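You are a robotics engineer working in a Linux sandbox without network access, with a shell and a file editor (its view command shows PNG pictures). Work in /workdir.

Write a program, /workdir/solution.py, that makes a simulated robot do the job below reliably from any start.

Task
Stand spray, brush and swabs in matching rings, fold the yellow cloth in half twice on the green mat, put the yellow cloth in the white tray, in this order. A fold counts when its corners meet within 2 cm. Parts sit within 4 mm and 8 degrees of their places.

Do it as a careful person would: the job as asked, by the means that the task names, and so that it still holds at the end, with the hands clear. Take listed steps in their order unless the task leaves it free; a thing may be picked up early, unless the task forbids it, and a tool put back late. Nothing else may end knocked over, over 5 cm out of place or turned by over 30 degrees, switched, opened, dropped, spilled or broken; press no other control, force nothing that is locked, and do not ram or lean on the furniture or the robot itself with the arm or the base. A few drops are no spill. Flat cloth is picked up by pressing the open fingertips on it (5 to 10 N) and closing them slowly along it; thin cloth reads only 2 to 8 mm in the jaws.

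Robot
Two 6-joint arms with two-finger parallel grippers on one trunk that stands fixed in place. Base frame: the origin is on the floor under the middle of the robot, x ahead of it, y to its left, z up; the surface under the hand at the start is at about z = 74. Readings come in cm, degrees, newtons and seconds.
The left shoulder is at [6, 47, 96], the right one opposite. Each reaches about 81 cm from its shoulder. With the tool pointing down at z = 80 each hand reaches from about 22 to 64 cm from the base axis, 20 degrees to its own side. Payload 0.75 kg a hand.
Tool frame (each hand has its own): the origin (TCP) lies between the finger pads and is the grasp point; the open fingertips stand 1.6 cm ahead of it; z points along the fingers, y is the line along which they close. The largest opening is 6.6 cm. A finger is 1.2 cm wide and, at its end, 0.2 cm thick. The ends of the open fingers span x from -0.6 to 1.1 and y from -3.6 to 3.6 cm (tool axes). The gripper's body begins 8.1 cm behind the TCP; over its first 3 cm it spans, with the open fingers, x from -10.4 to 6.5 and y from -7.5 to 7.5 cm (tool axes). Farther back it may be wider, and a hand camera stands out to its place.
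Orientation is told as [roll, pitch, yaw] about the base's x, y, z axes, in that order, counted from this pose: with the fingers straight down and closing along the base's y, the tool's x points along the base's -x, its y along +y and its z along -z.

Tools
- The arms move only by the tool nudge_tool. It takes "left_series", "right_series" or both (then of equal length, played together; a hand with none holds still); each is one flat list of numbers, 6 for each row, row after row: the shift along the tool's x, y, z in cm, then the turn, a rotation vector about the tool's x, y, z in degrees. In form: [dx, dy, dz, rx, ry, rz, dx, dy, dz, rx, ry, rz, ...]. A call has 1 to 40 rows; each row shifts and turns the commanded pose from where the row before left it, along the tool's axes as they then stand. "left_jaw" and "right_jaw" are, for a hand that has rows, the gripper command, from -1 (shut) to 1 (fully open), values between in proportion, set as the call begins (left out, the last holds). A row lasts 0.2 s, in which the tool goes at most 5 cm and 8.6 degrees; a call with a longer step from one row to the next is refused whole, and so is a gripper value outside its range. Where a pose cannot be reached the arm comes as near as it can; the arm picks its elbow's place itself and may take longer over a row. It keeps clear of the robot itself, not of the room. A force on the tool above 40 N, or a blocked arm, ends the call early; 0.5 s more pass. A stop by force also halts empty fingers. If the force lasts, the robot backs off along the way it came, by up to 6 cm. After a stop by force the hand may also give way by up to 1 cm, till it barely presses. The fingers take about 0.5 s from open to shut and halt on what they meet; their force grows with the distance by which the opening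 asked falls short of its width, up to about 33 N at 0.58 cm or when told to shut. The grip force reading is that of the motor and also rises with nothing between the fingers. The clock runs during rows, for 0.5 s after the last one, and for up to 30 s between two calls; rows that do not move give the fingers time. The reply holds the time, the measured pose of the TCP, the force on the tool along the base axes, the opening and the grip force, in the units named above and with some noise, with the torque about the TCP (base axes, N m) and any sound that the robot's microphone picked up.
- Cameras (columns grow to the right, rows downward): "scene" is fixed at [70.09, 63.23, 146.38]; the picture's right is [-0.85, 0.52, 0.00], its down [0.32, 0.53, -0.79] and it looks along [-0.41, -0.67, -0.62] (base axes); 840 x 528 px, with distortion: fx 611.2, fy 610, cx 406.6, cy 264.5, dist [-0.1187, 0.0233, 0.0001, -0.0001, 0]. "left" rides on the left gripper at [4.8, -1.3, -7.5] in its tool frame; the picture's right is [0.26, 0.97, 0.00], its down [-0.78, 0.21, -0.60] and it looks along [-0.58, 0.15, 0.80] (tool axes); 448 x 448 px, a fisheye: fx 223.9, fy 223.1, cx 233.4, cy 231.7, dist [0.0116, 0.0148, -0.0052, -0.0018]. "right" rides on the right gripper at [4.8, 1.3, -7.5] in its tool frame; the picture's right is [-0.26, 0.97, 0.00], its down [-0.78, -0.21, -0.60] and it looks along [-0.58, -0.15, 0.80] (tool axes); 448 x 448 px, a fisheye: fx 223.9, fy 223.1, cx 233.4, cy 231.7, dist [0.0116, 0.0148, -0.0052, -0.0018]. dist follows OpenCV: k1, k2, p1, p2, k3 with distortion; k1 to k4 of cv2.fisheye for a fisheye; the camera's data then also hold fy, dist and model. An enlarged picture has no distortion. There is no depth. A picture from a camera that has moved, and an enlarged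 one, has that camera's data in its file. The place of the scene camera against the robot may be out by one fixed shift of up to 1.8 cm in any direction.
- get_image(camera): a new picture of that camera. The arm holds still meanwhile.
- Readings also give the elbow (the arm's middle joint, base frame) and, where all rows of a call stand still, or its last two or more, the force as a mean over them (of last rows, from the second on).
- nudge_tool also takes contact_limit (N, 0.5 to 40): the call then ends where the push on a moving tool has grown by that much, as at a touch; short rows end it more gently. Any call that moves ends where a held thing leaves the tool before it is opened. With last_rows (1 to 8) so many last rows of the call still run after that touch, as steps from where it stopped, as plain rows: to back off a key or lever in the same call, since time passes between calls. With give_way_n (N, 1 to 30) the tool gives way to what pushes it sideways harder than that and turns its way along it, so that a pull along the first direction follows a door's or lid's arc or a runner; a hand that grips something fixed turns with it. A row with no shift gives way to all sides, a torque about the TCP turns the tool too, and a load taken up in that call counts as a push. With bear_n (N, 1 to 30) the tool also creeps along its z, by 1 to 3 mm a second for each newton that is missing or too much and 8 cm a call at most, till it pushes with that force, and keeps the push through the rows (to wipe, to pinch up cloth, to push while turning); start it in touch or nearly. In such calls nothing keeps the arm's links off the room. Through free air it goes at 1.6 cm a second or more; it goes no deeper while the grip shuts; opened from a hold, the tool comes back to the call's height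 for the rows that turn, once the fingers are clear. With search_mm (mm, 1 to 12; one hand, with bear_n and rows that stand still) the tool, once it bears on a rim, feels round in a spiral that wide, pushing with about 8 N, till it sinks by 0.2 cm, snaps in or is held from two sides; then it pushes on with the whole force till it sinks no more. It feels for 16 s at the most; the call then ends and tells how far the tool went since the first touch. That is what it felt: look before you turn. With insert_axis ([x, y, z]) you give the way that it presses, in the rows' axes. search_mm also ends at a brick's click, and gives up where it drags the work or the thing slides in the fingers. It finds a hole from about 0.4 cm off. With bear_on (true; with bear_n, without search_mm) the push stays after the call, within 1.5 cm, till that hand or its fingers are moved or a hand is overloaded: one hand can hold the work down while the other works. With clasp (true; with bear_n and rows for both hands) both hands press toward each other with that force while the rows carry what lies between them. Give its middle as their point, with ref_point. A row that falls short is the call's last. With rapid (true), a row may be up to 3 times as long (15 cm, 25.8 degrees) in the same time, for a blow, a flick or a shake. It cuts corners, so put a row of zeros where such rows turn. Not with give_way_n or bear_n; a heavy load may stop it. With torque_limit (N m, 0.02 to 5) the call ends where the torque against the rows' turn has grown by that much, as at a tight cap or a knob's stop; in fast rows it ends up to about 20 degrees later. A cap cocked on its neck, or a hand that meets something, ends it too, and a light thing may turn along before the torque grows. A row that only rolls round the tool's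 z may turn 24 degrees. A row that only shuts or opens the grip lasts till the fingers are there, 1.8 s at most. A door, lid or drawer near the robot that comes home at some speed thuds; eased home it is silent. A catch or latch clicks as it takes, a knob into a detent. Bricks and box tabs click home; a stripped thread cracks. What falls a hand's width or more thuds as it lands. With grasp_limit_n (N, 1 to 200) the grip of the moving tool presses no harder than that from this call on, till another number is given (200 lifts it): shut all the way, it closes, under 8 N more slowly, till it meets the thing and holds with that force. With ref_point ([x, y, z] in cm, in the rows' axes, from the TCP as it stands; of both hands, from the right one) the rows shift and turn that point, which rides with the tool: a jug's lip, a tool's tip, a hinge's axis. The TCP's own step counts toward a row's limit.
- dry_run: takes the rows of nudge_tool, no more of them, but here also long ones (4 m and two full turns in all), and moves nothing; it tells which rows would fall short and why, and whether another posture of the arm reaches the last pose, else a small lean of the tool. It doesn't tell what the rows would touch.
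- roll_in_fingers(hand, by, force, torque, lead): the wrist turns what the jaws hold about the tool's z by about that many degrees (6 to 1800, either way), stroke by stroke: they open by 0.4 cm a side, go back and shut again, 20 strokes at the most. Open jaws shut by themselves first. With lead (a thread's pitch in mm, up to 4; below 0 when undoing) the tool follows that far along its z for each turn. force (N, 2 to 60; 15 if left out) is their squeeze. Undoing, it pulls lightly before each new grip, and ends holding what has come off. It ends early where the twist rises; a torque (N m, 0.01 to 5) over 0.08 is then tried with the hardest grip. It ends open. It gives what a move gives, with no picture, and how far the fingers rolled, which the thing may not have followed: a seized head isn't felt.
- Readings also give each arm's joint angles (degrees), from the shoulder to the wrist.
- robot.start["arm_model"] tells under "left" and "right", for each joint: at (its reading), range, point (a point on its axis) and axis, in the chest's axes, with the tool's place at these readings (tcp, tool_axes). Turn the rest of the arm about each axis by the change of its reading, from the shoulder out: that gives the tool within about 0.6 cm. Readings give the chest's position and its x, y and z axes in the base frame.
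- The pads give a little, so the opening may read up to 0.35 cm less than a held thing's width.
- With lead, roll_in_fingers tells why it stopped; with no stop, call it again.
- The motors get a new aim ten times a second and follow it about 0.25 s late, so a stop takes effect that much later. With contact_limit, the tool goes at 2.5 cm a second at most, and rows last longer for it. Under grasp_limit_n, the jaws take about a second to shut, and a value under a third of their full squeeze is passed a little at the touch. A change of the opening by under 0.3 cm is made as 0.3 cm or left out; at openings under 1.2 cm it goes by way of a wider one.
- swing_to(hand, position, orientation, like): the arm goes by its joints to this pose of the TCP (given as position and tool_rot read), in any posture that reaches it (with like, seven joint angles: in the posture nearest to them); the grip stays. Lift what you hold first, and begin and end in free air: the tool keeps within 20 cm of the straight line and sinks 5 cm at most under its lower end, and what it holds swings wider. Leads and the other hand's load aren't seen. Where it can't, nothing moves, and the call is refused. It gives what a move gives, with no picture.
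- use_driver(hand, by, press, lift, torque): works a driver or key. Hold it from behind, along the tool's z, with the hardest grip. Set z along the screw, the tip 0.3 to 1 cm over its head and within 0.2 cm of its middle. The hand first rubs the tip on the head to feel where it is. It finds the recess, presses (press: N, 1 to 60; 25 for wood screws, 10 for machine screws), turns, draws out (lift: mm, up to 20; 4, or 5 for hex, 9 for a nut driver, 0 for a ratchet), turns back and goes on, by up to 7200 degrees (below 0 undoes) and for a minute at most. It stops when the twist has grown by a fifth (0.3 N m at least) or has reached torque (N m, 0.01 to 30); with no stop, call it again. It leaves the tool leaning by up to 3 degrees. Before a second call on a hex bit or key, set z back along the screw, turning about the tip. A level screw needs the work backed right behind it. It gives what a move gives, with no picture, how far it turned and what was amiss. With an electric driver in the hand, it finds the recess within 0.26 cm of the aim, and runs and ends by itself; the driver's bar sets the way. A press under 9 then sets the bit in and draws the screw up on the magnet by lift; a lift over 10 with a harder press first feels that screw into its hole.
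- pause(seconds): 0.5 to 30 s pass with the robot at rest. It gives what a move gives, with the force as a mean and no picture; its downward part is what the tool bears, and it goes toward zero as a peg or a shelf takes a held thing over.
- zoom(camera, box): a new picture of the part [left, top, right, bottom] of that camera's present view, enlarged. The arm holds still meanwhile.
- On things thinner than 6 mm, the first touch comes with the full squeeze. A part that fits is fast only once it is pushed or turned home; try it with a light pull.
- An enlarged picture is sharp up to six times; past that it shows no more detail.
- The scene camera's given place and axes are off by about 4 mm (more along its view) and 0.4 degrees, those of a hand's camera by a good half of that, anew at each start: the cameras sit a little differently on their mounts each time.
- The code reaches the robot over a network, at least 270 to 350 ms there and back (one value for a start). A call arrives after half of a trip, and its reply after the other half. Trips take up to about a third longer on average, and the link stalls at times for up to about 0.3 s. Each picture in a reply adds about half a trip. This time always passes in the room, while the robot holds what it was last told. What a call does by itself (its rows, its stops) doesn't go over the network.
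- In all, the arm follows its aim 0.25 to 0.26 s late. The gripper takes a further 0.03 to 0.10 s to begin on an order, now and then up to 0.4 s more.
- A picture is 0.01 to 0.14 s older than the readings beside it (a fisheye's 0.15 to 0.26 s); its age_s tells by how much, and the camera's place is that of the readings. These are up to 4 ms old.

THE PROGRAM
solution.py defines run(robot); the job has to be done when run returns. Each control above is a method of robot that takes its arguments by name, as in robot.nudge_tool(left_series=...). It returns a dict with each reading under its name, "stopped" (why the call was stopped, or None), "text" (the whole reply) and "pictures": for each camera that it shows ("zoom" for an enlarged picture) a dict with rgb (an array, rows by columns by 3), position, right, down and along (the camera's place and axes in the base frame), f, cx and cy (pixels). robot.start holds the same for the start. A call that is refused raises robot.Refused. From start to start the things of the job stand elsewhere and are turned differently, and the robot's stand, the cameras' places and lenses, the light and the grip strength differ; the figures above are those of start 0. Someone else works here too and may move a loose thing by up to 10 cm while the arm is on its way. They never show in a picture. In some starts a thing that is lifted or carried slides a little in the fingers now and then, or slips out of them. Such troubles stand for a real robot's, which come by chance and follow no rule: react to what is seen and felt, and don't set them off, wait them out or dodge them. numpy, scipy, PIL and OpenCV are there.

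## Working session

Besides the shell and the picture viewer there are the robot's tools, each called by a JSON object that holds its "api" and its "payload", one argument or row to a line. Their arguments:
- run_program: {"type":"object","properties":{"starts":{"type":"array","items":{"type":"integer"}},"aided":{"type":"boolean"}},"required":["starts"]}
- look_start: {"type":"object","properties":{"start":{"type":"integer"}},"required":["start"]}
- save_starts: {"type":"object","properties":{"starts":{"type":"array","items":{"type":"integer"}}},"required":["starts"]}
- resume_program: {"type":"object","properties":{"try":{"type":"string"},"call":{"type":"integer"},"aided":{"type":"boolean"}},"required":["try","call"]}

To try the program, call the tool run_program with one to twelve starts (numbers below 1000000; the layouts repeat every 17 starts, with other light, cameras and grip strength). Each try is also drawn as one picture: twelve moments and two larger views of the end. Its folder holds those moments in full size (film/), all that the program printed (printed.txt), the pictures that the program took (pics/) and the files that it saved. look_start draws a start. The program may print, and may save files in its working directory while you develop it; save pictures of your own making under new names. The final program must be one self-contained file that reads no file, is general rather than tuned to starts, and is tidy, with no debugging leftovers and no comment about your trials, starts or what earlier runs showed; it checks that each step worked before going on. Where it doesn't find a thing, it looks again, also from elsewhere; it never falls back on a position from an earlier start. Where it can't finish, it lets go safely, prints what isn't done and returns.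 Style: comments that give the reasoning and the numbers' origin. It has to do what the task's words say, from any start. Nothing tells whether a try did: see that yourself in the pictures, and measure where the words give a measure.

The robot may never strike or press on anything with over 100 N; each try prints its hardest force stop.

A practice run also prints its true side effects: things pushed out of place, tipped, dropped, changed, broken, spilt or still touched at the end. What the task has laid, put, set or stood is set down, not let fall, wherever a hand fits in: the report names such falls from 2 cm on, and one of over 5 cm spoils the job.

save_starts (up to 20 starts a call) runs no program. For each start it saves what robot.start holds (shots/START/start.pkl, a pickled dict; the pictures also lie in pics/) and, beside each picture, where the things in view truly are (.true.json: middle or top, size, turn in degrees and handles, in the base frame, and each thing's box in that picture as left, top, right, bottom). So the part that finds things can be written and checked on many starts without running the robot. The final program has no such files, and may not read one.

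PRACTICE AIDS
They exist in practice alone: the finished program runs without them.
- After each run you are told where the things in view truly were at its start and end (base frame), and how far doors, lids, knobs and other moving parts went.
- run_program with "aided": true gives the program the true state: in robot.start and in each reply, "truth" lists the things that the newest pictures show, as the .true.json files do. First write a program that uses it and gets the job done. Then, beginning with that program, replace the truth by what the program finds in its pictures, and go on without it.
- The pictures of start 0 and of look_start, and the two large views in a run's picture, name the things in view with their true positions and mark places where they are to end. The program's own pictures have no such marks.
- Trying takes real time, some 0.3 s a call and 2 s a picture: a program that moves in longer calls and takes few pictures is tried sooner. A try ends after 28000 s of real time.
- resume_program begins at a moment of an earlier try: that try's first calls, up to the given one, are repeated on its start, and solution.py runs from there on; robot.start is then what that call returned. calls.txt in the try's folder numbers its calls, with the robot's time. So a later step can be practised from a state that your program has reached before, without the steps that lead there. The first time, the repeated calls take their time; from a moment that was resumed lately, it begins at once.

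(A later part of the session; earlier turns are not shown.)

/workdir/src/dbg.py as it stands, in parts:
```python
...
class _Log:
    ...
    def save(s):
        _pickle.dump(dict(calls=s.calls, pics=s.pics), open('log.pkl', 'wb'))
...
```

```bash
cd /workdir && cat src/f_items.py; cat dev/rs.py dev/mont.py; ls runs/015_start24 runs/015_start24/pics | head -120
```

```text
# ---------------------------------------------------------------- standing an item in its ring

PAD = np.array([0.0, 0.0, 0.6])   # the middle of the pads' flat ends, in the tool frame
SQUEEZE = 25                      # newtons: firm, and under the full 33 that could dent a thin tube


class Stander:
    """Takes one item with the right hand and stands it in its ring."""

    def __init__(self, bench, item):
        self.bench, self.rig, self.hand, self.item = bench, bench.rig, bench.right, item
        self.held = None   # foot and axis in the tool frame

    def run(self):
        for _ in range(5):
            self.find()
            if self.pick() and self.carry() and self.insert() and self.is_home():
                self.bench.filled.append(self.item)
                return
        raise Trouble(f"the {self.item.name} could not be stood in its ring")

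    def find(self):
        for views in self.bench.overviews(self.bench.beyond_tray()):
            if self.bench.see_tray(views):
                self.bench.see_items(views)
                if self.item in self.bench.places:
                    return
        raise Trouble(f"the {self.item.name} or the tray was not found")

    def grip_pose(self, foot, axes):
        return foot + UP * self.item.grip - axes @ PAD, axes

    def plan_grip(self, foot):
        """The axes and opening that leave most room round the upright item.

        The tool leans 25 degrees or more in the plane of its pads: that gives reach, keeps the pads along
        the item, lifts the housing over its top and shows its foot to the camera.
        """
        hand, others, radial = self.hand, self.bench.obstacles(self.item), bearing(foot - self.hand.shoulder)
        best = -np.inf, None, None
        for yaw in radial + np.arange(-70, 71, 7):
            for lean in range(25, 55, 3):
                pose = self.grip_pose(foot, tool_axes(yaw, lean))
                if not (hand.reaches(pose) and hand.reaches(raised(pose, 8))):
                    continue
                for play in (1.1, 0.8, 0.5):
                    opening = 2 * (self.item.radius + play)
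                    room = min(clearance(p, opening, others) for p in (pose, backed(pose, 2), backed(pose, 5)))
                    mark = min(room, 1.2) + 0.6 * play - 0.004 * abs(yaw - radial) - 0.015 * lean
                    if mark > best[0]:
                        best = mark, pose[1], opening
                        P_ = np.round([room, yaw, lean, play], 1)  # dbg
        if best[1] is None:
            raise Trouble(f"the {self.item.name} is out of reach")
        P('plan', self.item.name, P_)  # dbg
        return best[1:]

    def pick(self):
        """Close in on the item with a fresh look before each step, since it may have been moved."""
        hand, rig, item = self.hand, self.rig, self.item
        foot = self.bench.places[item][0]
        axes, opening = self.plan_grip(foot)
        self.bench.travel({hand: backed(self.grip_pose(foot, axes), 9)}, jaws={hand: opening})
        for back, reach in ((3.0, 1.2), (0.0, 0.6), (0.0, 0.6)):
            foot, _, fit = fit_item([rig.look(hand)], item, foot, UP, (0.8, 0.8, 0.4), 0.5, reach)
            P('see', item.name, foot, round(fit, 2), TRUE(NAMES[item.name]))  # dbg
            if fit < GOOD_FIT:
                return self.withdraw(opening)
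            pose = backed(self.grip_pose(foot, axes), back)
            if length(pose[0] - hand.pose[0]) > 1:
                rig.move({hand: [pose]}, step=1.5, hold=1)
            elif length(pose[0] - hand.pose[0]) > 0.4:
                # A short step gets lost in the joints' friction; coming down anew lands within 1 mm.
                rig.move({hand: [backed(pose, 2), pose]}, step=1.0, hold=1)
        self.held = self.in_hand(foot, UP)
        rig.stay([hand], 4, jaws={hand: 0}, grasp_limit_n=SQUEEZE)
        SHOW('gripped', hand)  # dbg
        return self.holding() or self.withdraw(opening)

    def holding(self):
        """The pads give, so the opening reads up to 0.35 cm under the item's width."""
        return -0.5 < self.hand.opening - 2 * self.item.radius < 0.3

    def withdraw(self, opening):
        """Open and back out along the fingers, the way they came. Returns False, for a step that failed."""
        self.rig.stay([self.hand], 4, jaws={self.hand: opening})
        pose = self.hand.pose
        self.rig.move({self.hand: [raised(backed(pose, 2), 1), raised(backed(pose, 8), 2)]}, step=1.2)
        return False

    def in_hand(self, foot, axis):
        point, axes = self.hand.pose
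        return (foot - point) @ axes, axis @ axes

    def in_world(self, pose=None):
        point, axes = pose or self.hand.pose
        return point + axes @ self.held[0], axes @ self.held[1]

    def see_held(self):
        """Measure how the item sits in the fingers now; it may have slid or turned in them."""
        item, (foot, axis) = self.item, self.in_world()
        view = self.rig.look(self.hand)
        grip, hinge = foot + axis * item.grip, self.hand.pose[1][:, 1]
        fits = []
        # It can only slide along itself and turn in the plane of the pads.
        for slid, turned in [(0, 0)] + [(s, t) for s in (0, 1, -1, 2) for t in (0, -10, 10, -20, 20)][1:]:
            axis = turn(hinge * turned) @ self.in_world()[1]
            fits.append(fit_item([view], item, grip - axis * (item.grip + slid), axis, (0.4, 0.4, 0.4), 5.0, 0.8))
            if fits[-1][2] > 0.85:
                break
        foot, axis, _ = max(fits, key=lambda fitted: fitted[2])
        close = self.rig.enlarge(self.hand, view, [foot, foot + axis * item.grip], item.radius + 0.4)
        foot, axis, fit = fit_item([close], item, foot, axis, (0.4, 0.4, 0.4), 5.0, 0.4)
        new = self.in_hand(foot, axis); P('held', item.name, len(fits), round(fit, 2), 'change', new[0] - self.held[0], np.degrees(new[1] - self.held[1]), TRUE(NAMES[item.name]))  # dbg
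        if fit > GOOD_FIT:
            self.held = self.in_hand(foot, axis)

    def upright_pose(self, foot, yaw):
        """The pose, at about that yaw, in which the held item stands upright with its foot at a place."""
        axes = tool_axes(yaw, np.degrees(np.arctan2(-self.held[1][0], -self.held[1][2])))
        axes = turn_between(axes @ self.held[1], UP) @ axes
        return foot - axes @ self.held[0], axes

    def plan_release(self, foot):
        """The yaw that leaves most room to stand the held item at a place, open the fingers and leave."""
        hand, item = self.hand, self.item
        others, radial = self.bench.obstacles(item), bearing(foot - hand.shoulder)
        others = others[length((others - foot)[:, :2]) > item.rim + 0.1]

        def mark(yaw):
            pose = self.upright_pose(foot, yaw)
            if not (hand.reaches(pose) and hand.reaches(raised(pose, 9))):
                return -np.inf
            room = min(clearance(p, 2 * item.radius + 1.4, others) for p in (pose, raised(pose, 3), backed(pose, 3)))
            return min(room, 1.5) - 0.01 * abs(yaw - radial)

        return max(radial + np.arange(-70, 71, 5), key=mark)

    def carry(self):
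        """Bring the item over its ring, no higher than the things on the way ask for."""
        hand, item, ring = self.hand, self.item, self.bench.tray.ring(self.item)
        self.yaw, others = self.plan_release(ring), self.bench.obstacles(item)
        near = cKDTree(others)
        for height in (6.5, 9.0, 10.5, 13.5):   # over the rings, the swabs, the brush and the spray
            start = raised(hand.pose, TABLE + height - self.in_world()[0][2])
            end = self.upright_pose(at_height(ring, TABLE + height), self.yaw)
            way = [blend(start, end, share) for share in np.linspace(0, 1, 15)]
            if all(clearance(pose, hand.opening, others) > 1.5
                   and near.query(item.surface(*self.in_world(pose)))[0].min() > 1.5 for pose in way):
                break
        P('carry', height, round(self.yaw))  # dbg
        self.rig.move({hand: [start, end]}, step=1.8, hold=1)
        return self.holding()

    def see_ring(self, ring):
        """The ring's foot, from a guess that may be 2 cm off; None if it isn't there."""
        def fitted(view, guess, spread, reach):
            view.block(self.item.surface(*self.in_world()), margin=0.01 * view.f[0])
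            x, fit = fit_edges([view], lambda x, view: self.item.ring_outline(guess + x, view.eye), spread, reach)
            P('  ring', guess + x, round(fit, 2))  # dbg
            return guess + x, fit

        view = self.rig.look(self.hand)
        offsets = [np.zeros(3)] + [heading(angle) * r for r in (1, 2) for angle in np.arange(0, 360, 60 / r)]
        for offset in offsets:
            foot, fit = fitted(view, ring + offset, (0.6, 0.6, 0.3), 0.7)
            if fit > 0.65:
                close = self.rig.enlarge(self.hand, view, [foot, foot + UP * RING_HEIGHT], self.item.rim + 0.6)
                foot, fit = fitted(close, foot, (0.3, 0.3, 0.1), 0.4)
                if fit > 0.65:
                    return foot
        return None

    def lower(self, foot, heights, step, **options):
        """Take the upright item's foot through some heights over a place; returns how far it stays above."""
        self.rig.move({self.hand: [self.upright_pose(foot + UP * h, self.yaw) for h in heights]},
                      step=step, hold=1, **options)
        return self.in_world()[0][2] - foot[2] - heights[-1]

    def insert(self):
        """Lower the item into its ring and let go.

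        The ring leaves 0.75 mm of play, and the bevel of the item's foot finds it from 2 mm off. The hand's
        camera sees both, so its own error drops out. A foot that lands on the rim stays behind its aim; it
        is lifted, measured again and tried beside.
        """
        bench, item = self.bench, self.item
        ring = bench.tray.ring(item)
        for offset in [np.zeros(3)] * 2 + [heading(angle) * 0.17 for angle in (0, 180, 90, 270, 45, 225)]:
            if not self.holding():
                return False
            self.see_held()
            ring = self.see_ring(ring)
            if ring is None:
                # The tray has been moved: look from higher up, and go there.
                self.lower(self.in_world()[0], [TABLE + 13.5 - self.in_world()[0][2]], 1.8)
                if bench.see_tray([self.rig.look(self.hand), self.rig.look()]):
                    self.carry()
                ring = bench.tray.ring(item)
                continue
            self.lower(ring + offset, [max(self.in_world()[0][2] - ring[2], RING_HEIGHT + 2), RING_HEIGHT + 1.2], 0.8)
            seen = self.see_ring(ring)
            if seen is None:
                continue
            ring = seen
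            behind = self.lower(ring + offset, [RING_HEIGHT + 0.7, RING_HEIGHT - 0.7], 0.25, pressing=True)
            P('ENTER', item.name, offset[:2], self.in_world()[0] - ring, LOG.calls[-1]['right']['F'])  # dbg
            if behind < 0.45 and self.lower(ring, [1.2], 0.4, pressing=True) < 0.6:
                # If it sits high in the fingers, these stop over the rim and it slides down the last millimetres.
                tips = self.hand.pose[0] + finger_corners(self.hand.opening, 1) @ self.hand.pose[1].T
                lowest = max(RING_HEIGHT + 0.15 + self.in_world()[0][2] - tips[:, 2].min(), -0.2)
                behind = self.lower(ring, [lowest], 0.4, pressing=True)
                P('HOME', self.in_world()[0] - ring, LOG.calls[-1]['right']['F'])  # dbg
                if behind + lowest < 1.2:
                    self.ring = ring
                    self.rig.move({self.hand: [self.hand.pose]}, hold=1)   # takes the push back
                    self.withdraw(2 * item.radius + 1.4)
                    return True
            self.lower(ring, [RING_HEIGHT + 2.4], 0.6)
        raise Trouble(f"the {item.name} would not go into its ring")

    def is_home(self):
        """Whether the top of the item's body shows over its ring, seen from 30 degrees above the table."""
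        hand, item = self.hand, self.item
        yaw = bearing(self.ring - hand.shoulder)
        self.bench.travel({hand: (at_height(self.ring, TABLE + 12) - heading(yaw) * 14, tool_axes(yaw, 30))},
                          jaws={hand: FULL_OPENING})
        top = self.ring + UP * (item.body - 0.5) + np.outer([-0.4, 0, 0.4], heading(yaw + 90))
        home = coloured([self.rig.look(hand)], item.colour, top)
        P('RESULT', self.item.name, home, TRUE(NAMES[self.item.name]), TRUE('white tray'))  # dbg
        return home.any()


import sys,glob,re
# rs.py run 'regex' [width]: matching lines of each try
def runs(n): return sorted(glob.glob(f'/workdir/runs/{int(n):03d}_*'),key=lambda r:int(re.findall(r'start(\d+)',r)[0]))
if __name__=='__main__':
  W=int(sys.argv[3]) if len(sys.argv)>3 else 150
  for n in sys.argv[1].split(','):
    for r in runs(n):
        print('==',r.split('/')[-1])
        for l in open(r+'/out.txt'):
            if re.search(sys.argv[2],l):
                l=re.sub(r'^#(\d+) t=\d+ ',r'\1 ',l.rstrip()); l=re.sub(r'\[\[.*?\]\]','',l) if len(sys.argv)<5 else l; l=re.sub(r'array|np.float64','',l); l=re.sub(r'\s+',' ',l).replace('[ ','[').replace(' ]',']')
                print(' ',l[:W])
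import sys
from PIL import Image, ImageDraw
def mont(files,out,cols=3,h=None):
    ims=[Image.open(f).convert('RGB') for f in files]
    if h: ims=[m.resize((int(m.width*h/m.height),h),Image.LANCZOS) for m in ims]
    w=max(m.width for m in ims); H=max(m.height for m in ims)
    rows=(len(ims)+cols-1)//cols
    W=Image.new('RGB',(w*cols,H*rows))
    for i,(m,f) in enumerate(zip(ims,files)):
        ImageDraw.Draw(m).text((3,3),'/'.join(f.split('/')[-3:]).replace('/pics',''),fill=(255,0,255))
        W.paste(m,((i%cols)*w,(i//cols)*H))
    W.save(out)
if __name__=='__main__':
    mont(sys.argv[4:],sys.argv[1],int(sys.argv[2]),int(sys.argv[3]) or None)
runs/015_start24:
calls.txt
dbg_008_map.png
dbg_045_map.png
dbg_080_map.png
film
film.png
log.pkl
out.txt
pics
printed.txt
solution.py

runs/015_start24/pics:
000_left.json
000_left.png
000_right.json
000_right.png
000_scene.json
000_scene.png
001_scene.json
001_scene.png
003_left.json
003_left.png
005_right.json
005_right.png
007_left.json
007_left.png
008_right.json
008_right.png
009_scene.json
009_scene.png
011_left.json
011_left.png
013_right.json
013_right.png
015_left.json
015_left.png
016_right.json
016_right.png
020_left.json
020_left.png
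021_right.json
021_right.png
033_scene.json
033_scene.png
034_zoom.json
034_zoom.png
036_left.json
036_left.png
037_right.json
037_right.png
039_scene.json
039_scene.png
040_zoom.json
040_zoom.png
042_scene.json
042_scene.png
043_zoom.json
043_zoom.png
045_scene.json
045_scene.png
046_zoom.json
046_zoom.png
051_left.json
051_left.png
052_right.json
052_right.png
053_scene.json
053_scene.png
054_scene.json
054_scene.png
055_zoom.json
055_zoom.png
059_left.json
059_left.png
061_left.json
061_left.png
065_left.json
065_left.png
075_scene.json
075_scene.png
076_zoom.json
076_zoom.png
078_left.json
078_left.png
079_scene.json
079_scene.png
080_zoom.json
080_zoom.png
082_scene.json
082_scene.png
083_zoom.json
083_zoom.png
085_scene.json
085_scene.png
086_zoom.json
086_zoom.png
090_left.json
090_left.png
092_right.json
092_right.png
093_scene.json
093_scene.png
094_scene.json
094_scene.png
095_zoom.json
095_zoom.png
```

```bash
cd /workdir && python3 dev/mont.py /tmp/a.png 3 400 runs/015_start24/pics/*zoom.png && cat runs/015_start24/out.txt | cut -c1-260 | tail -50
```

```text
#11 t=15   corner right [65.09 -8.59 74.4 ] [ 0.07 -0.08  0.  ]
#13 t=18   corner left [64.91 23.5  74.4 ] [-0.   -0.08  0.  ]
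#14 t=18   corner right [65.06 -8.63 74.4 ] [-0.04 -0.04  0.  ]
#16 t=23    text: None ['right hand out of reach, approached as far as the arm can: row 4 (row 4: joint 2 at its end (1 is at the shoulder); short by 0.0 cm and 0.0 degrees)']
#16 t=23   touch left 0.2944104045577234 [-13.0, 5.5, 7.6]
#17 t=23   corner left [64.98 23.42 74.4 ] [ 0.07 -0.08  0.  ]
#17 t=23   inset left [-1.72 -2.46 -0.  ] [-1.29 -2.48 -0.15]
#17 t=23   touch right 0.13244588453979134 [-9.6, -6.9, 6.4]
#18 t=23   corner right [65.07 -8.56 74.4 ] [0.01 0.07 0.  ]
#18 t=23   inset right [-1.72  2.46 -0.  ] [-1.34  2.57 -0.15]
#25 t=34 PINCHED [('left', 14, 0.19, array([-0.3 ,  0.44,  0.7 ])), ('right', 32, 0.15, array([-0.79, -0.92,  0.66]))]
#25 t=34   end lean [0. 0. 0.] target [34.11 21.41 74.8 ]
#25 t=34   end lean [0. 0. 0.] target [34.36 -5.33 74.8 ]
#28 t=38   mid [[33.2, 24.7, 74.3], [33.2, -7.7, 74.3], [48.1, -6.6, 85.3], [49.0, 22.0, 85.6]] top 86.6 dL [15.8 -2.7 11.3] dR [14.9  1.1 11. ] dB [ 0.  32.4  0. ] max 36.4
#30 t=43 locate left [ 0.13 -0.13 -0.18] [ 1.5  -0.37  1.89] 118
#30 t=43   bottom left [32.82 23.89 74.4 ] None
#31 t=43 locate right [-0.18 -0.13  0.19] [0.56 0.46 0.22] 115
#31 t=43   bottom right [33.02 -7.91 74.4 ] None
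#33 t=43   pre [[33.2, 24.7, 74.3], [33.2, -7.7, 74.3], [36.4, -5.6, 79.1], [36.5, 22.3, 79.0]] top 80.5 dL [ 3.3 -2.4  4.7] dR [3.2 2.1 4.8] dB [ 0.  32.4  0. ] max 32.4
#34 t=48   at left [34.04 21.65 74.75] 0.19 [1.1, -1.8, 2.6]
#34 t=48   at right [34.42 -5.64 74.77] 0.15 [-1.9, -1.6, 2.9]
#36 t=48   end [[33.2, 24.7, 74.3], [33.2, -7.7, 74.3], [34.4, -5.6, 74.7], [34.4, 22.4, 75.0]] top 76.6 dL [ 1.2 -2.3  0.7] dR [1.2 2.1 0.4] dB [ 0.  32.4  0. ] max 32.4
#39 t=50   open [[33.2, 24.7, 74.3], [33.2, -7.7, 74.3], [34.5, -5.1, 74.4], [34.2, 21.9, 75.0]] top 76.4 dL [ 1.  -2.8  0.7] dR [1.3 2.6 0.1] dB [ 0.  32.4  0. ] max 32.4
#43 t=62 locate left [-0.35  0.03  0.16] [-0.54  0.88 -1.33] 296
#44 t=62 locate right [ 0.15 -0.01 -0.05] [-0.3  -0.57  0.08] 204
#45 t=62 sheet [[33.4, 24.3], [32.6, -7.3], [48.2, -8.5], [48.6, 24.5]] [18.  33.5] [[33.2, 24.7, 74.3], [33.2, -7.7, 74.3], [32.5, -7.2, 74.3], [32.6, 23.4, 75.9]]
#47 t=62 FOLD1 [[33.2, 24.7, 74.3], [33.2, -7.7, 74.3], [32.5, -7.2, 74.3], [32.6, 23.4, 75.9]] top 75.9 dL [-0.6 -1.3  1.6] dR [-0.7  0.5  0. ] dB [ 0.  32.4  0. ] max 32.4
#47 t=62 shift [[0.6, 0.1, 0.0], [0.5, 0.0, 0.0]]
#48 t=67 a 8
#50 t=70 locate left [0.01 0.07 0.06] [ 0.32 -0.69  1.12] 183
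#50 t=70   corner left [31.96 24.24 74.6 ] [-1.47 -0.05  0.  ]
#52 t=72   corner left None None
#54 t=77   touch left 0.04762764604059555 [-1.9, 2.5, 9.6]
#55 t=77   corner left None None
#55 t=77   inset left [ 8.52 -4.3   0.  ] [ 8.36 -4.37 -0.35]
#61 t=86 PINCHED [('left', 0, 0.46, array([0.11, 0.8 , 0.36]))]
#61 t=86   end lean [ 4.58 -6.56  0.  ] target [41.2  -3.36 75.2 ]
#64 t=90   mid [[37.0, 13.2, 84.2], [33.2, -7.7, 74.3], [32.1, -6.9, 74.3], [34.8, 13.0, 85.2]] top 88.5 dL [-2.2 -0.2  1. ] dR [-1.1  0.8  0. ] dB [ 3.8 20.9  9.9] max 23.4
#66 t=94 locate left [-0.08  0.14 -0.29] [ 0.44  0.5  -0.97] 118
#66 t=94   bottom left [32.62 -7.31 74.6 ] None
#68 t=94   pre [[37.0, 2.3, 76.9], [33.2, -7.7, 74.3], [32.1, -6.9, 74.3], [34.8, 2.2, 78.5]] top 82.8 dL [-2.2 -0.1  1.6] dR [-1.1  0.8  0. ] dB [ 3.8 10.   2.6] max 11.0
#69 t=98   at left [41.24 -3.65 75.32] 0.46 [-3.9, 6.6, 3.0]
#71 t=98   end [[35.5, -0.2, 74.8], [33.2, -7.7, 74.3], [31.9, -6.9, 74.4], [34.4, -1.4, 76.6]] top 80.1 dL [-1.1 -1.2  1.8] dR [-1.3  0.8  0.1] dB [2.3 7.5 0.5] max 7.9
#74 t=101   open [[35.3, -7.6, 76.8], [33.2, -7.7, 74.3], [31.8, -6.9, 74.3], [34.4, -7.8, 75.3]] top 77.2 dL [-0.9 -0.2 -1.5] dR [-1.4  0.8  0. ] dB [2.1 0.1 2.5] max 4.4
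#75 t=103    text: None ['left hand out of reach, approached as far as the arm can: row 2 (row 2: joint 2 at its end (1 is at the shoulder); short by 1.2 cm and 1.0 degrees)']
#77 t=106    text: None ['left hand out of reach, approached as far as the arm can: row 1 (row 1: joint 2 at its end (1 is at the shoulder); short by 0.7 cm and 2.0 degrees)']
#78 t=106 locate left [-0.04 -0.08 -0.03] [ 0.26  0.08 -1.33] 111
#79 t=106 locate right [0.04 0.01 0.  ] [ 0.1  -0.07  0.03] 140
#80 t=106 sheet [[31.2, 7.5], [32.0, -7.3], [45.4, -8.7], [49.4, 8.5]] [18.8 17.3] [[35.2, -7.8, 76.4], [33.2, -7.7, 74.3], [31.8, -6.9, 74.3], [34.3, -7.8, 74.9]]
#82 t=106 FOLD2 [[35.2, -7.8, 76.4], [33.2, -7.7, 74.3], [31.8, -6.9, 74.3], [34.3, -7.8, 74.9]] top 77.2 dL [-0.9  0.  -1.5] dR [-1.4  0.8  0. ] dB [ 2.  -0.1  2.1] max 4.1
```

View /tmp/a.png

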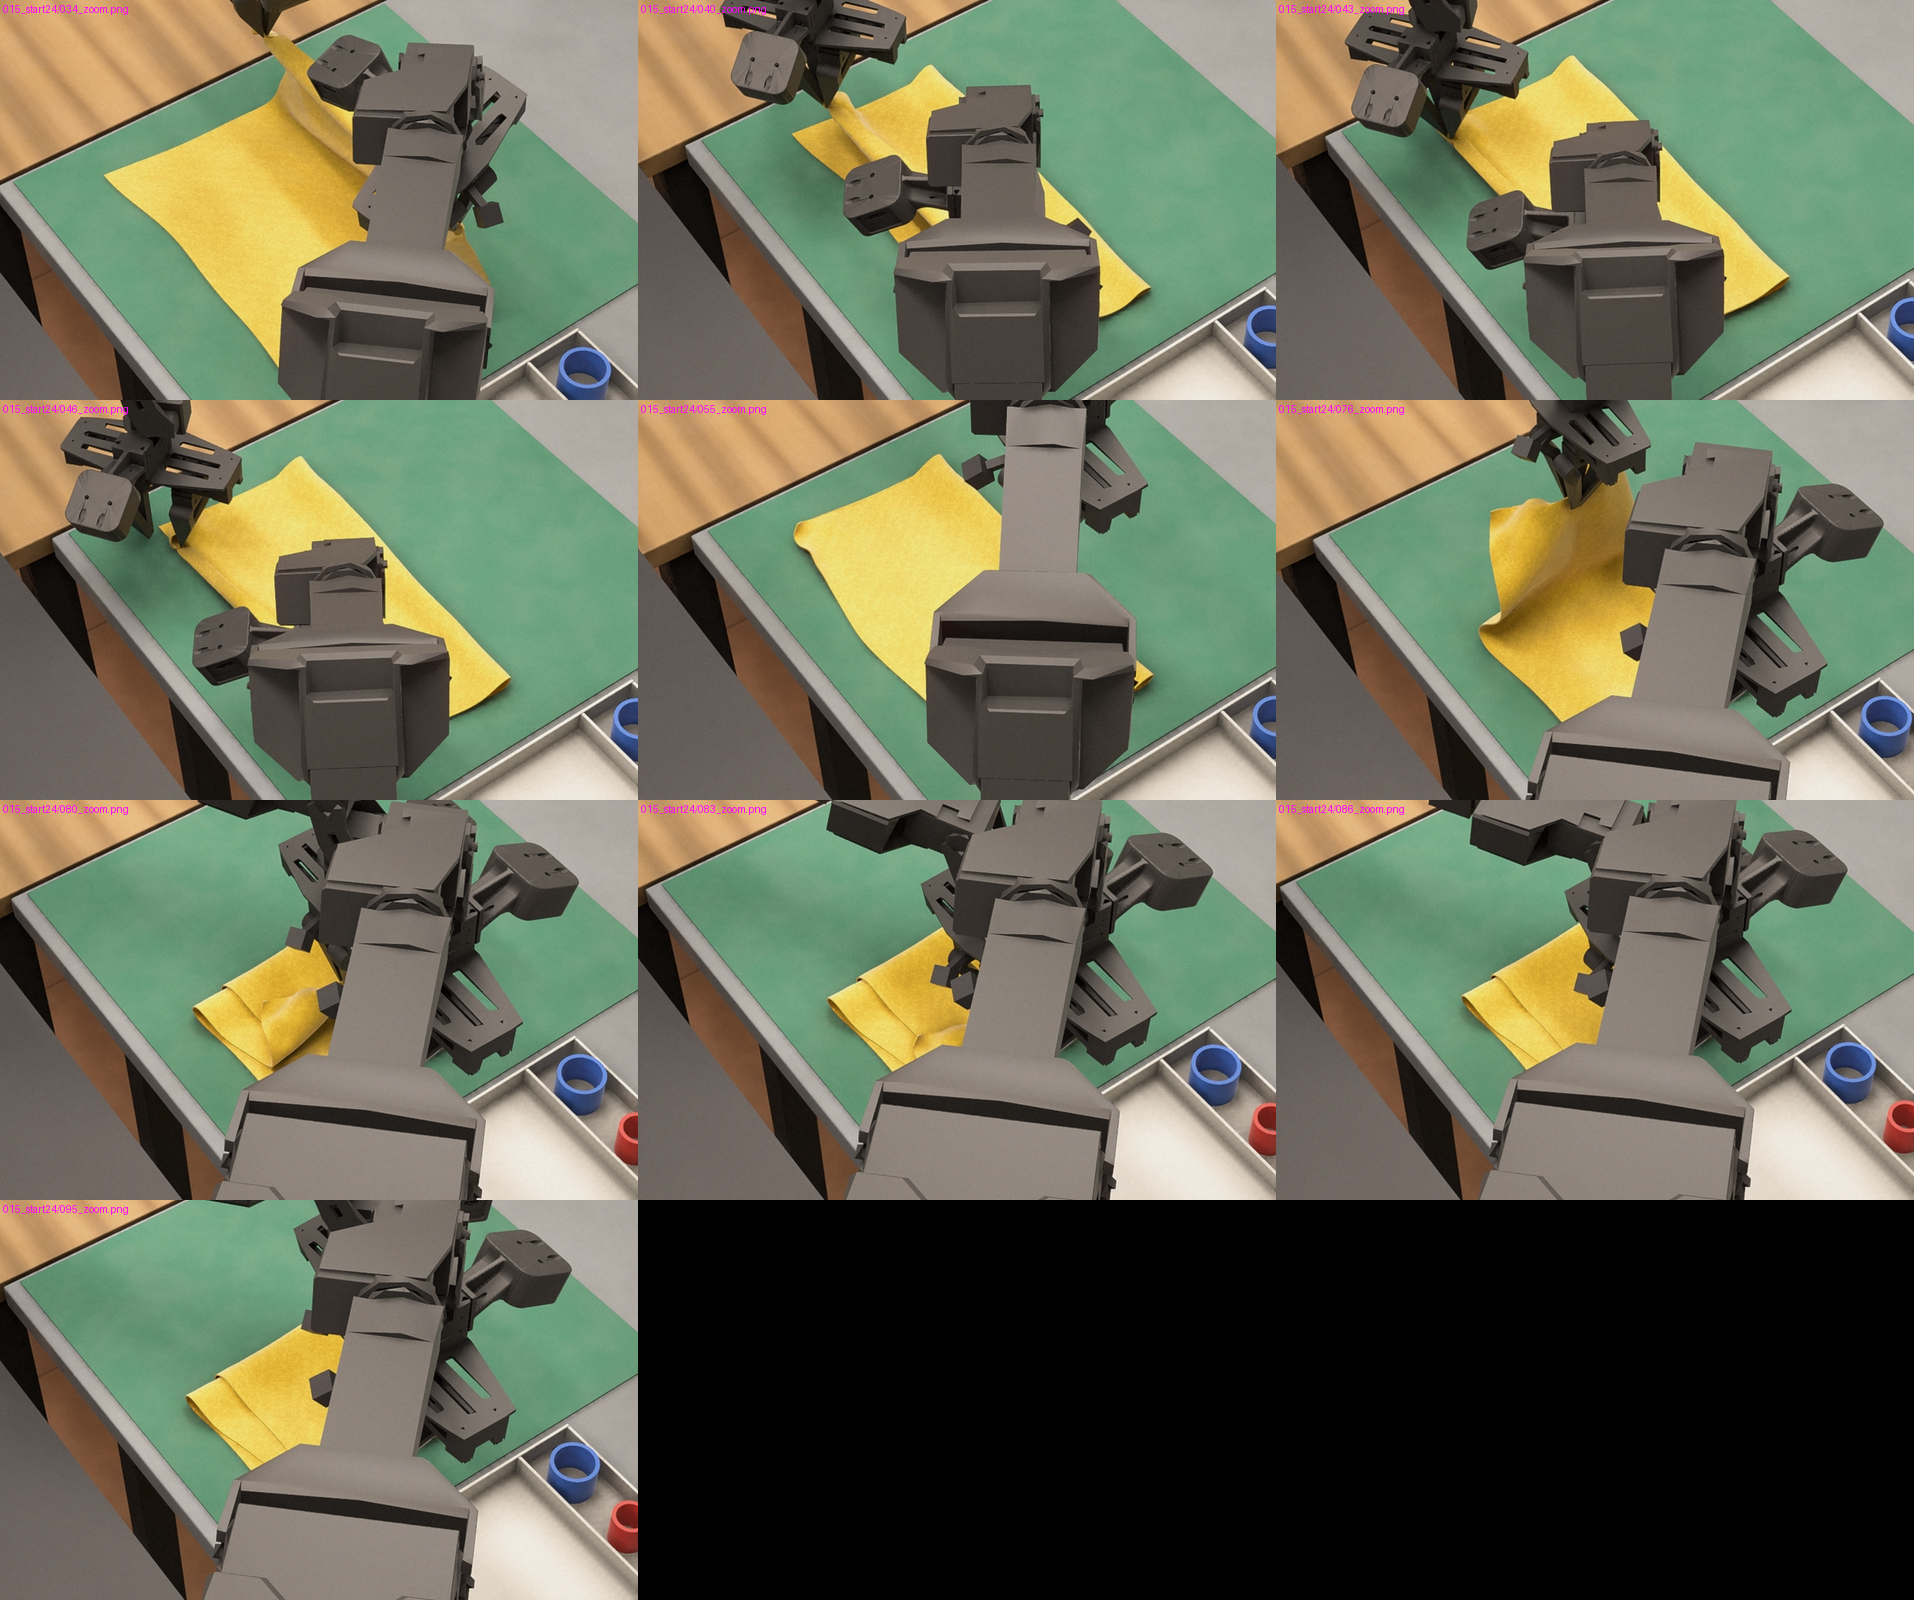

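```bash
cd /workdir && python3 - <<'E'
from PIL import Image
m=Image.open('runs/015_start24/pics/055_zoom.png'); print(m.size)
a=m.crop((170,110,330,260)).resize((640,600),Image.LANCZOS)
b=Image.open('runs/015_start24/pics/046_zoom.png').crop((170,110,330,260)).resize((640,600),Image.LANCZOS)
c=Image.open('runs/015_start24/pics/059_left.png').resize((600,600),Image.LANCZOS)
W=Image.new('RGB',(1880,600)); W.paste(b,(0,0)); W.paste(a,(640,0)); W.paste(c,(1280,0)); W.save('/tmp/a.png')
E
python3 dev/rs.py 15 'phi|PINCHED|FOLD|  end \[|  open' 230 k | sed 's/\[\[.*\]\] //' | cut -c1-170
```

```text
(840, 526)
== 015_start0
  0 {'phi': 55, 'd': 3.0, 'H': 10.5, 'p': 0.7, 'te': 0, 'z': 0.0, 'open': 4.5, 'follow': 1, 'wipe': None}
  25 PINCHED [('left', 0, 0.21, ([0.42, 0.32, 0.85])), ('right', 30, 0.15, ([-0.07, -1.07, 0.65]))]
  36 end top 77.7 dL [1.6 -1.8 0.6] dR [-0.6 3. 0.3] dB [-4.5 32.1 0.] max 32.4
  39 open top 76.7 dL [-1.6 -2.3 1.2] dR [-0.3 2.7 1.3] dB [-4.5 32. 0.] max 32.3
  46 FOLD1 top 76.7 dL [-1.1 -2.9 1.9] dR [-3.1 1.4 2.2] dB [-4.5 32. 0.] max 32.3
  60 PINCHED [('left', 0, 0.61, ([0.08, 0.69, 0.22]))]
  70 end top 78.4 dL [-2.1 0.1 2.5] dR [-3.1 1.5 2.2] dB [0.7 9.3 0.7] max 10.0
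  73 open top 78.3 dL [-3.3 0.3 0.] dR [-3.1 1.4 2.2] dB [2.3 7. 3.7] max 8.2
  80 FOLD2 top 78.3 dL [-3.3 0.4 0.] dR [-3.1 1.4 2.2] dB [2.3 7. 3.7] max 8.3
== 015_start24
  0 {'phi': 55, 'd': 3.0, 'H': 10.5, 'p': 0.7, 'te': 0, 'z': 0.2, 'open': 3.0, 'follow': 1, 'wipe': (0.7, 4)}
  25 PINCHED [('left', 14, 0.19, ([-0.3 , 0.44, 0.7])), ('right', 32, 0.15, ([-0.79, -0.92, 0.66]))]
  36 end top 76.6 dL [1.2 -2.3 0.7] dR [1.2 2.1 0.4] dB [0. 32.4 0.] max 32.4
  39 open top 76.4 dL [1. -2.8 0.7] dR [1.3 2.6 0.1] dB [0. 32.4 0.] max 32.4
  47 FOLD1 top 75.9 dL [-0.6 -1.3 1.6] dR [-0.7 0.5 0.] dB [0. 32.4 0.] max 32.4
  61 PINCHED [('left', 0, 0.46, ([0.11, 0.8 , 0.36]))]
  71 end top 80.1 dL [-1.1 -1.2 1.8] dR [-1.3 0.8 0.1] dB [2.3 7.5 0.5] max 7.9
  74 open top 77.2 dL [-0.9 -0.2 -1.5] dR [-1.4 0.8 0.] dB [2.1 0.1 2.5] max 4.4
  82 FOLD2 top 77.2 dL [-0.9 0. -1.5] dR [-1.4 0.8 0.] dB [2. -0.1 2.1] max 4.1
== 015_start38
  0 {'phi': 55, 'd': 3.0, 'H': 10.5, 'p': 0.7, 'te': 25, 'z': 0.7, 'open': 2.0, 'follow': 0, 'wipe': (1.5, 3)}
  25 PINCHED [('left', 4, 0.19, ([-0.02, 0.59, 1.1])), ('right', 32, 0.15, ([-0.39, -0.86, 0.42]))]
  36 end top 76.6 dL [1.4 -2.5 0.8] dR [-0.5 2.9 2.3] dB [-3.4 32.2 0.] max 32.4
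  39 open top 76.3 dL [1.8 -1.9 1.3] dR [-1.2 2. 2.] dB [-3.4 32.2 0.] max 32.4
  47 FOLD1 top 75.7 dL [1.8 -1.3 1.1] dR [-1.6 1.1 0.2] dB [-3.4 32.2 0.] max 32.4
  61 PINCHED [('left', 0, 0.19, ([0.28, 1.15, 0.49]))]
  71 end top 77.5 dL [8.6 -17.9 1.7] dR [-2. 1.5 0.1] dB [-6.7 24.8 0.4] max 25.7
  74 open top 77.6 dL [7.7 -19. 3.] dR [-2. 1.5 0.2] dB [-6.7 24.8 0.3] max 25.7
  82 FOLD2 top 77.4 dL [7.4 -22.4 0.2] dR [-2. 1.5 0.1] dB [-6.7 24.8 0.3] max 25.7
== 015_start59
  0 {'phi': 55, 'd': 3.0, 'H': 10.5, 'p': 0.7, 'te': 15, 'z': 0.3, 'open': 1.5, 'follow': 0, 'wipe': (0.5, 5)}
  25 PINCHED [('left', 0, 0.2, ([0.68, 0.4 , 0.95])), ('right', 28, 0.0, ([-0.74, -0.98, 0.72]))]
== 015_start81
  0 {'phi': 55, 'd': 3.0, 'H': 10.5, 'p': 0.7, 'te': 0, 'z': 0.0, 'open': 4.5, 'follow': 1, 'wipe': None}
  25 PINCHED [('left', 0, 0.2, ([0.15, 0.33, 1.18])), ('right', 26, 0.19, ([-0.2 , -0.72, 0.44]))]
  36 end top 77.4 dL [1.7 -1.8 0.3] dR [-0.2 3.5 2.4] dB [-4.1 32. 0.] max 32.3
  39 open top 76.7 dL [1.9 -2.1 0.6] dR [-4.9 0.6 0.9] dB [-4.1 32. 0.1] max 32.3
  46 FOLD1 top 76.5 dL [0.7 -2.2 1.6] dR [-4.7 0.5 0.3] dB [-4.1 32. 0.] max 32.3
  60 PINCHED [('left', 0, 0.27, ([-0.02, 0.77, 0.53]))]
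  70 end top 77.9 dL [-1.2 0. 1.2] dR [-4.8 0.8 0.] dB [-2.4 4.6 1.9] max 6.6
  73 open top 78.1 dL [-1.5 -0.8 1.4] dR [-4.8 0.8 0.] dB [-3.2 6. 1.] max 7.4
  80 FOLD2 top 78.0 dL [-1.4 -0.9 1.5] dR [-4.8 0.8 0.] dB [-3.4 6.2 0.9] max 7.5
== 015_start85
  0 {'phi': 55, 'd': 3.0, 'H': 10.5, 'p': 0.7, 'te': 0, 'z': 0.2, 'open': 3.0, 'follow': 1, 'wipe': (0.7, 4)}
  23 PINCHED [('left', 0, 0.22, ([0.47, 0.16, 0.56])), ('right', 30, 0.19, ([1.15, 0.06, 1.]))]
  34 end top 77.8 dL [1.6 -1.4 0.7] dR [-1.6 3.7 2.] dB [-5.6 31.9 0.] max 32.4
  37 open top 77.1 dL [1.2 -1.4 1.1] dR [-2.5 0.9 1.1] dB [-5.6 31.9 0.] max 32.4
  45 FOLD1 top 76.0 dL [-0.6 -0.5 1.7] dR [-6.4 1.3 0.8] dB [-5.6 31.9 0.] max 32.4
  59 PINCHED [('left', 0, 0.72, ([-0.02, 0.87, 0.06]))]
  69 end top 79.1 dL [0. -1.5 2.2] dR [-6.3 1. 0.8] dB [-5.1 3.7 1.] max 6.4
  72 open top 78.8 dL [-0.7 -2.1 0.8] dR [-6.3 0.9 0.5] dB [-4.6 3. 1.3] max 6.4
  80 FOLD2 top 78.8 dL [-0.7 -2.1 0.9] dR [-6.3 0.9 0.5] dB [-4.6 3. 1.2] max 6.4
== 015_start109
  0 {'phi': 55, 'd': 3.0, 'H': 10.5, 'p': 0.7, 'te': 25, 'z': 0.7, 'open': 2.0, 'follow': 0, 'wipe': (1.5, 3)}
  25 PINCHED [('left', 12, 0.17, ([-0.15, 0.21, 0.54])), ('right', 32, 0.17, ([-0.63, -1. , 0.97]))]
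  36 end top 76.5 dL [1.5 -2.3 1.] dR [-0.7 2.6 2.2] dB [-0.4 32.3 0.] max 32.3
  39 open top 76.6 dL [0.8 -2.6 1.3] dR [-1.9 2.3 1.9] dB [-0.4 32.3 0.] max 32.3
  47 FOLD1 top 75.9 dL [-0.2 -2.6 1.2] dR [-3.1 0.8 0.6] dB [-0.4 32.3 0.] max 32.3
  61 PINCHED [('left', 0, 0.29, ([0.07, 0.97, 0.46]))]
  71 end top 78.1 dL [-2.6 -4.3 -1.] dR [-3.4 1.1 0.9] dB [0.5 6.4 3.2] max 7.2
  74 open top 78.6 dL [-2.6 -2.4 -1.8] dR [-3.4 1.1 0.7] dB [-0.2 4.7 4.3] max 6.4
  82 FOLD2 top 76.6 dL [-2.2 0.1 -2.2] dR [-3.5 1. 0.] dB [-1.4 1.4 2.2] max 3.9
== 015_start123
  0 {'phi': 55, 'd': 3.0, 'H': 10.5, 'p': 0.7, 'te': 15, 'z': 0.3, 'open': 1.5, 'follow': 0, 'wipe': (0.5, 5)}
  24 PINCHED [('left', 6, 0.2, ([0.2 , 0.55, 0.97])), ('right', 32, 0.0, ([-0.26, -1.73, 0.79]))]
== 015_start151
  0 {'phi': 55, 'd': 3.0, 'H': 10.5, 'p': 0.7, 'te': 0, 'z': 0.0, 'open': 4.5, 'follow': 1, 'wipe': None}
  24 PINCHED [('left', 12, 0.18, ([0.3 , 1.33, 0.68])), ('right', 16, 0.22, ([0.13, -0.39, 0.87]))]
  35 end top 76.3 dL [1.4 -2.3 0.2] dR [0.8 2.5 2.] dB [-1.9 32.3 0.1] max 32.4
  38 open top 75.7 dL [0.9 -1.7 1.1] dR [-1.3 0.2 0.7] dB [-1.9 32.3 0.] max 32.4
  45 FOLD1 top 75.7 dL [0.9 -1.6 1.] dR [-1.5 0.5 0.5] dB [-1.9 32.3 0.] max 32.4
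  59 PINCHED [('left', 0, 0.52, ([0.02, 0.78, 0.39]))]
  69 end top 77.8 dL [0.2 -0.1 2.] dR [-2.2 1.1 0.] dB [-1.1 3.7 0.8] max 4.6
  72 open top 77.7 dL [1.4 -2.4 -1.] dR [-2.2 1.1 0.2] dB [-1.2 2.5 1.5] max 3.2
  79 FOLD2 top 77.7 dL [1.4 -2.5 -1.2] dR [-2.2 1.1 0.2] dB [-1.2 2.6 1.5] max 3.2
== 015_start161
  0 {'phi': 55, 'd': 3.0, 'H': 10.5, 'p': 0.7, 'te': 0, 'z': 0.2, 'open': 3.0, 'follow': 1, 'wipe': (0.7, 4)}
  25 PINCHED [('left', 0, 0.24, ([0.7, 0.4, 1.1])), ('right', 28, 0.0, ([-0.95, -0.76, 0.5]))]
== 015_start170
  0 {'phi': 55, 'd': 3.0, 'H': 10.5, 'p': 0.7, 'te': 25, 'z': 0.7, 'open': 2.0, 'follow': 0, 'wipe': (1.5, 3)}
  24 PINCHED [('left', 0, 0.21, ([0.19, 0.28, 0.45])), ('right', 30, 0.17, ([-0.32, -0.61, 0.3]))]
  35 end top 76.1 dL [1.6 -2.3 0.9] dR [0.5 2.7 1.8] dB [-4.3 32.1 0.] max 32.4
  38 open top 76.4 dL [1.8 -2. 1.3] dR [-0.8 2. 2.1] dB [-4.3 32.1 0.] max 32.4
  46 FOLD1 top 75.7 dL [1.8 -2. 1.3] dR [-1.2 0.9 0.9] dB [-4.3 32.1 0.] max 32.4
  60 PINCHED [('left', 0, 0.29, ([0.06, 0.66, 0.66]))]
  70 end top 78.7 dL [1.2 0. 0.6] dR [-1.3 0.9 1.] dB [-0.5 4.4 2.5] max 5.4
  73 open top 78.4 dL [1.4 -0.5 0.3] dR [-1.3 0.9 1.] dB [-0.6 3.9 2.7] max 4.8
  81 FOLD2 top 77.9 dL [1.5 -1.1 -0.9] dR [-1.3 0.8 0.7] dB [0.4 0.9 1.] max 3.4
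== 015_start194
  0 {'phi': 55, 'd': 3.0, 'H': 10.5, 'p': 0.7, 'te': 15, 'z': 0.3, 'open': 1.5, 'follow': 0, 'wipe': (0.5, 5)}
  25 PINCHED [('left', 12, 0.24, ([-0.44, 0.59, 0.74])), ('right', 34, 0.09, ([-0.94, -1.51, 0.56]))]
  36 end top 77.0 dL [1.8 -2.6 0.9] dR [23. 14.4 0.] dB [-0.5 32.4 0.] max 32.4
  39 open top 77.0 dL [2.2 -2.7 1.3] dR [23. 14.5 0.] dB [-0.5 32.4 0.] max 32.4
  47 FOLD1 top 77.0 dL [1.3 -1.6 1.7] dR [23. 14.5 0.] dB [-0.5 32.4 0.] max 32.4
  61 PINCHED [('left', 0, 0.24, ([0.26, 1.07, 0.63]))]
  71 end top 79.0 dL [1.6 -0.3 1.6] dR [22.5 14.6 0.1] dB [0. 3.5 1.7] max 26.8
  74 open top 78.9 dL [1.7 -0.4 1.5] dR [22.5 14.6 0.1] dB [0. 3. 1.9] max 26.8
  82 FOLD2 top 78.9 dL [2. -1.7 0.1] dR [22.5 14.6 0.1] dB [0.2 2.2 0.8] max 26.8
```

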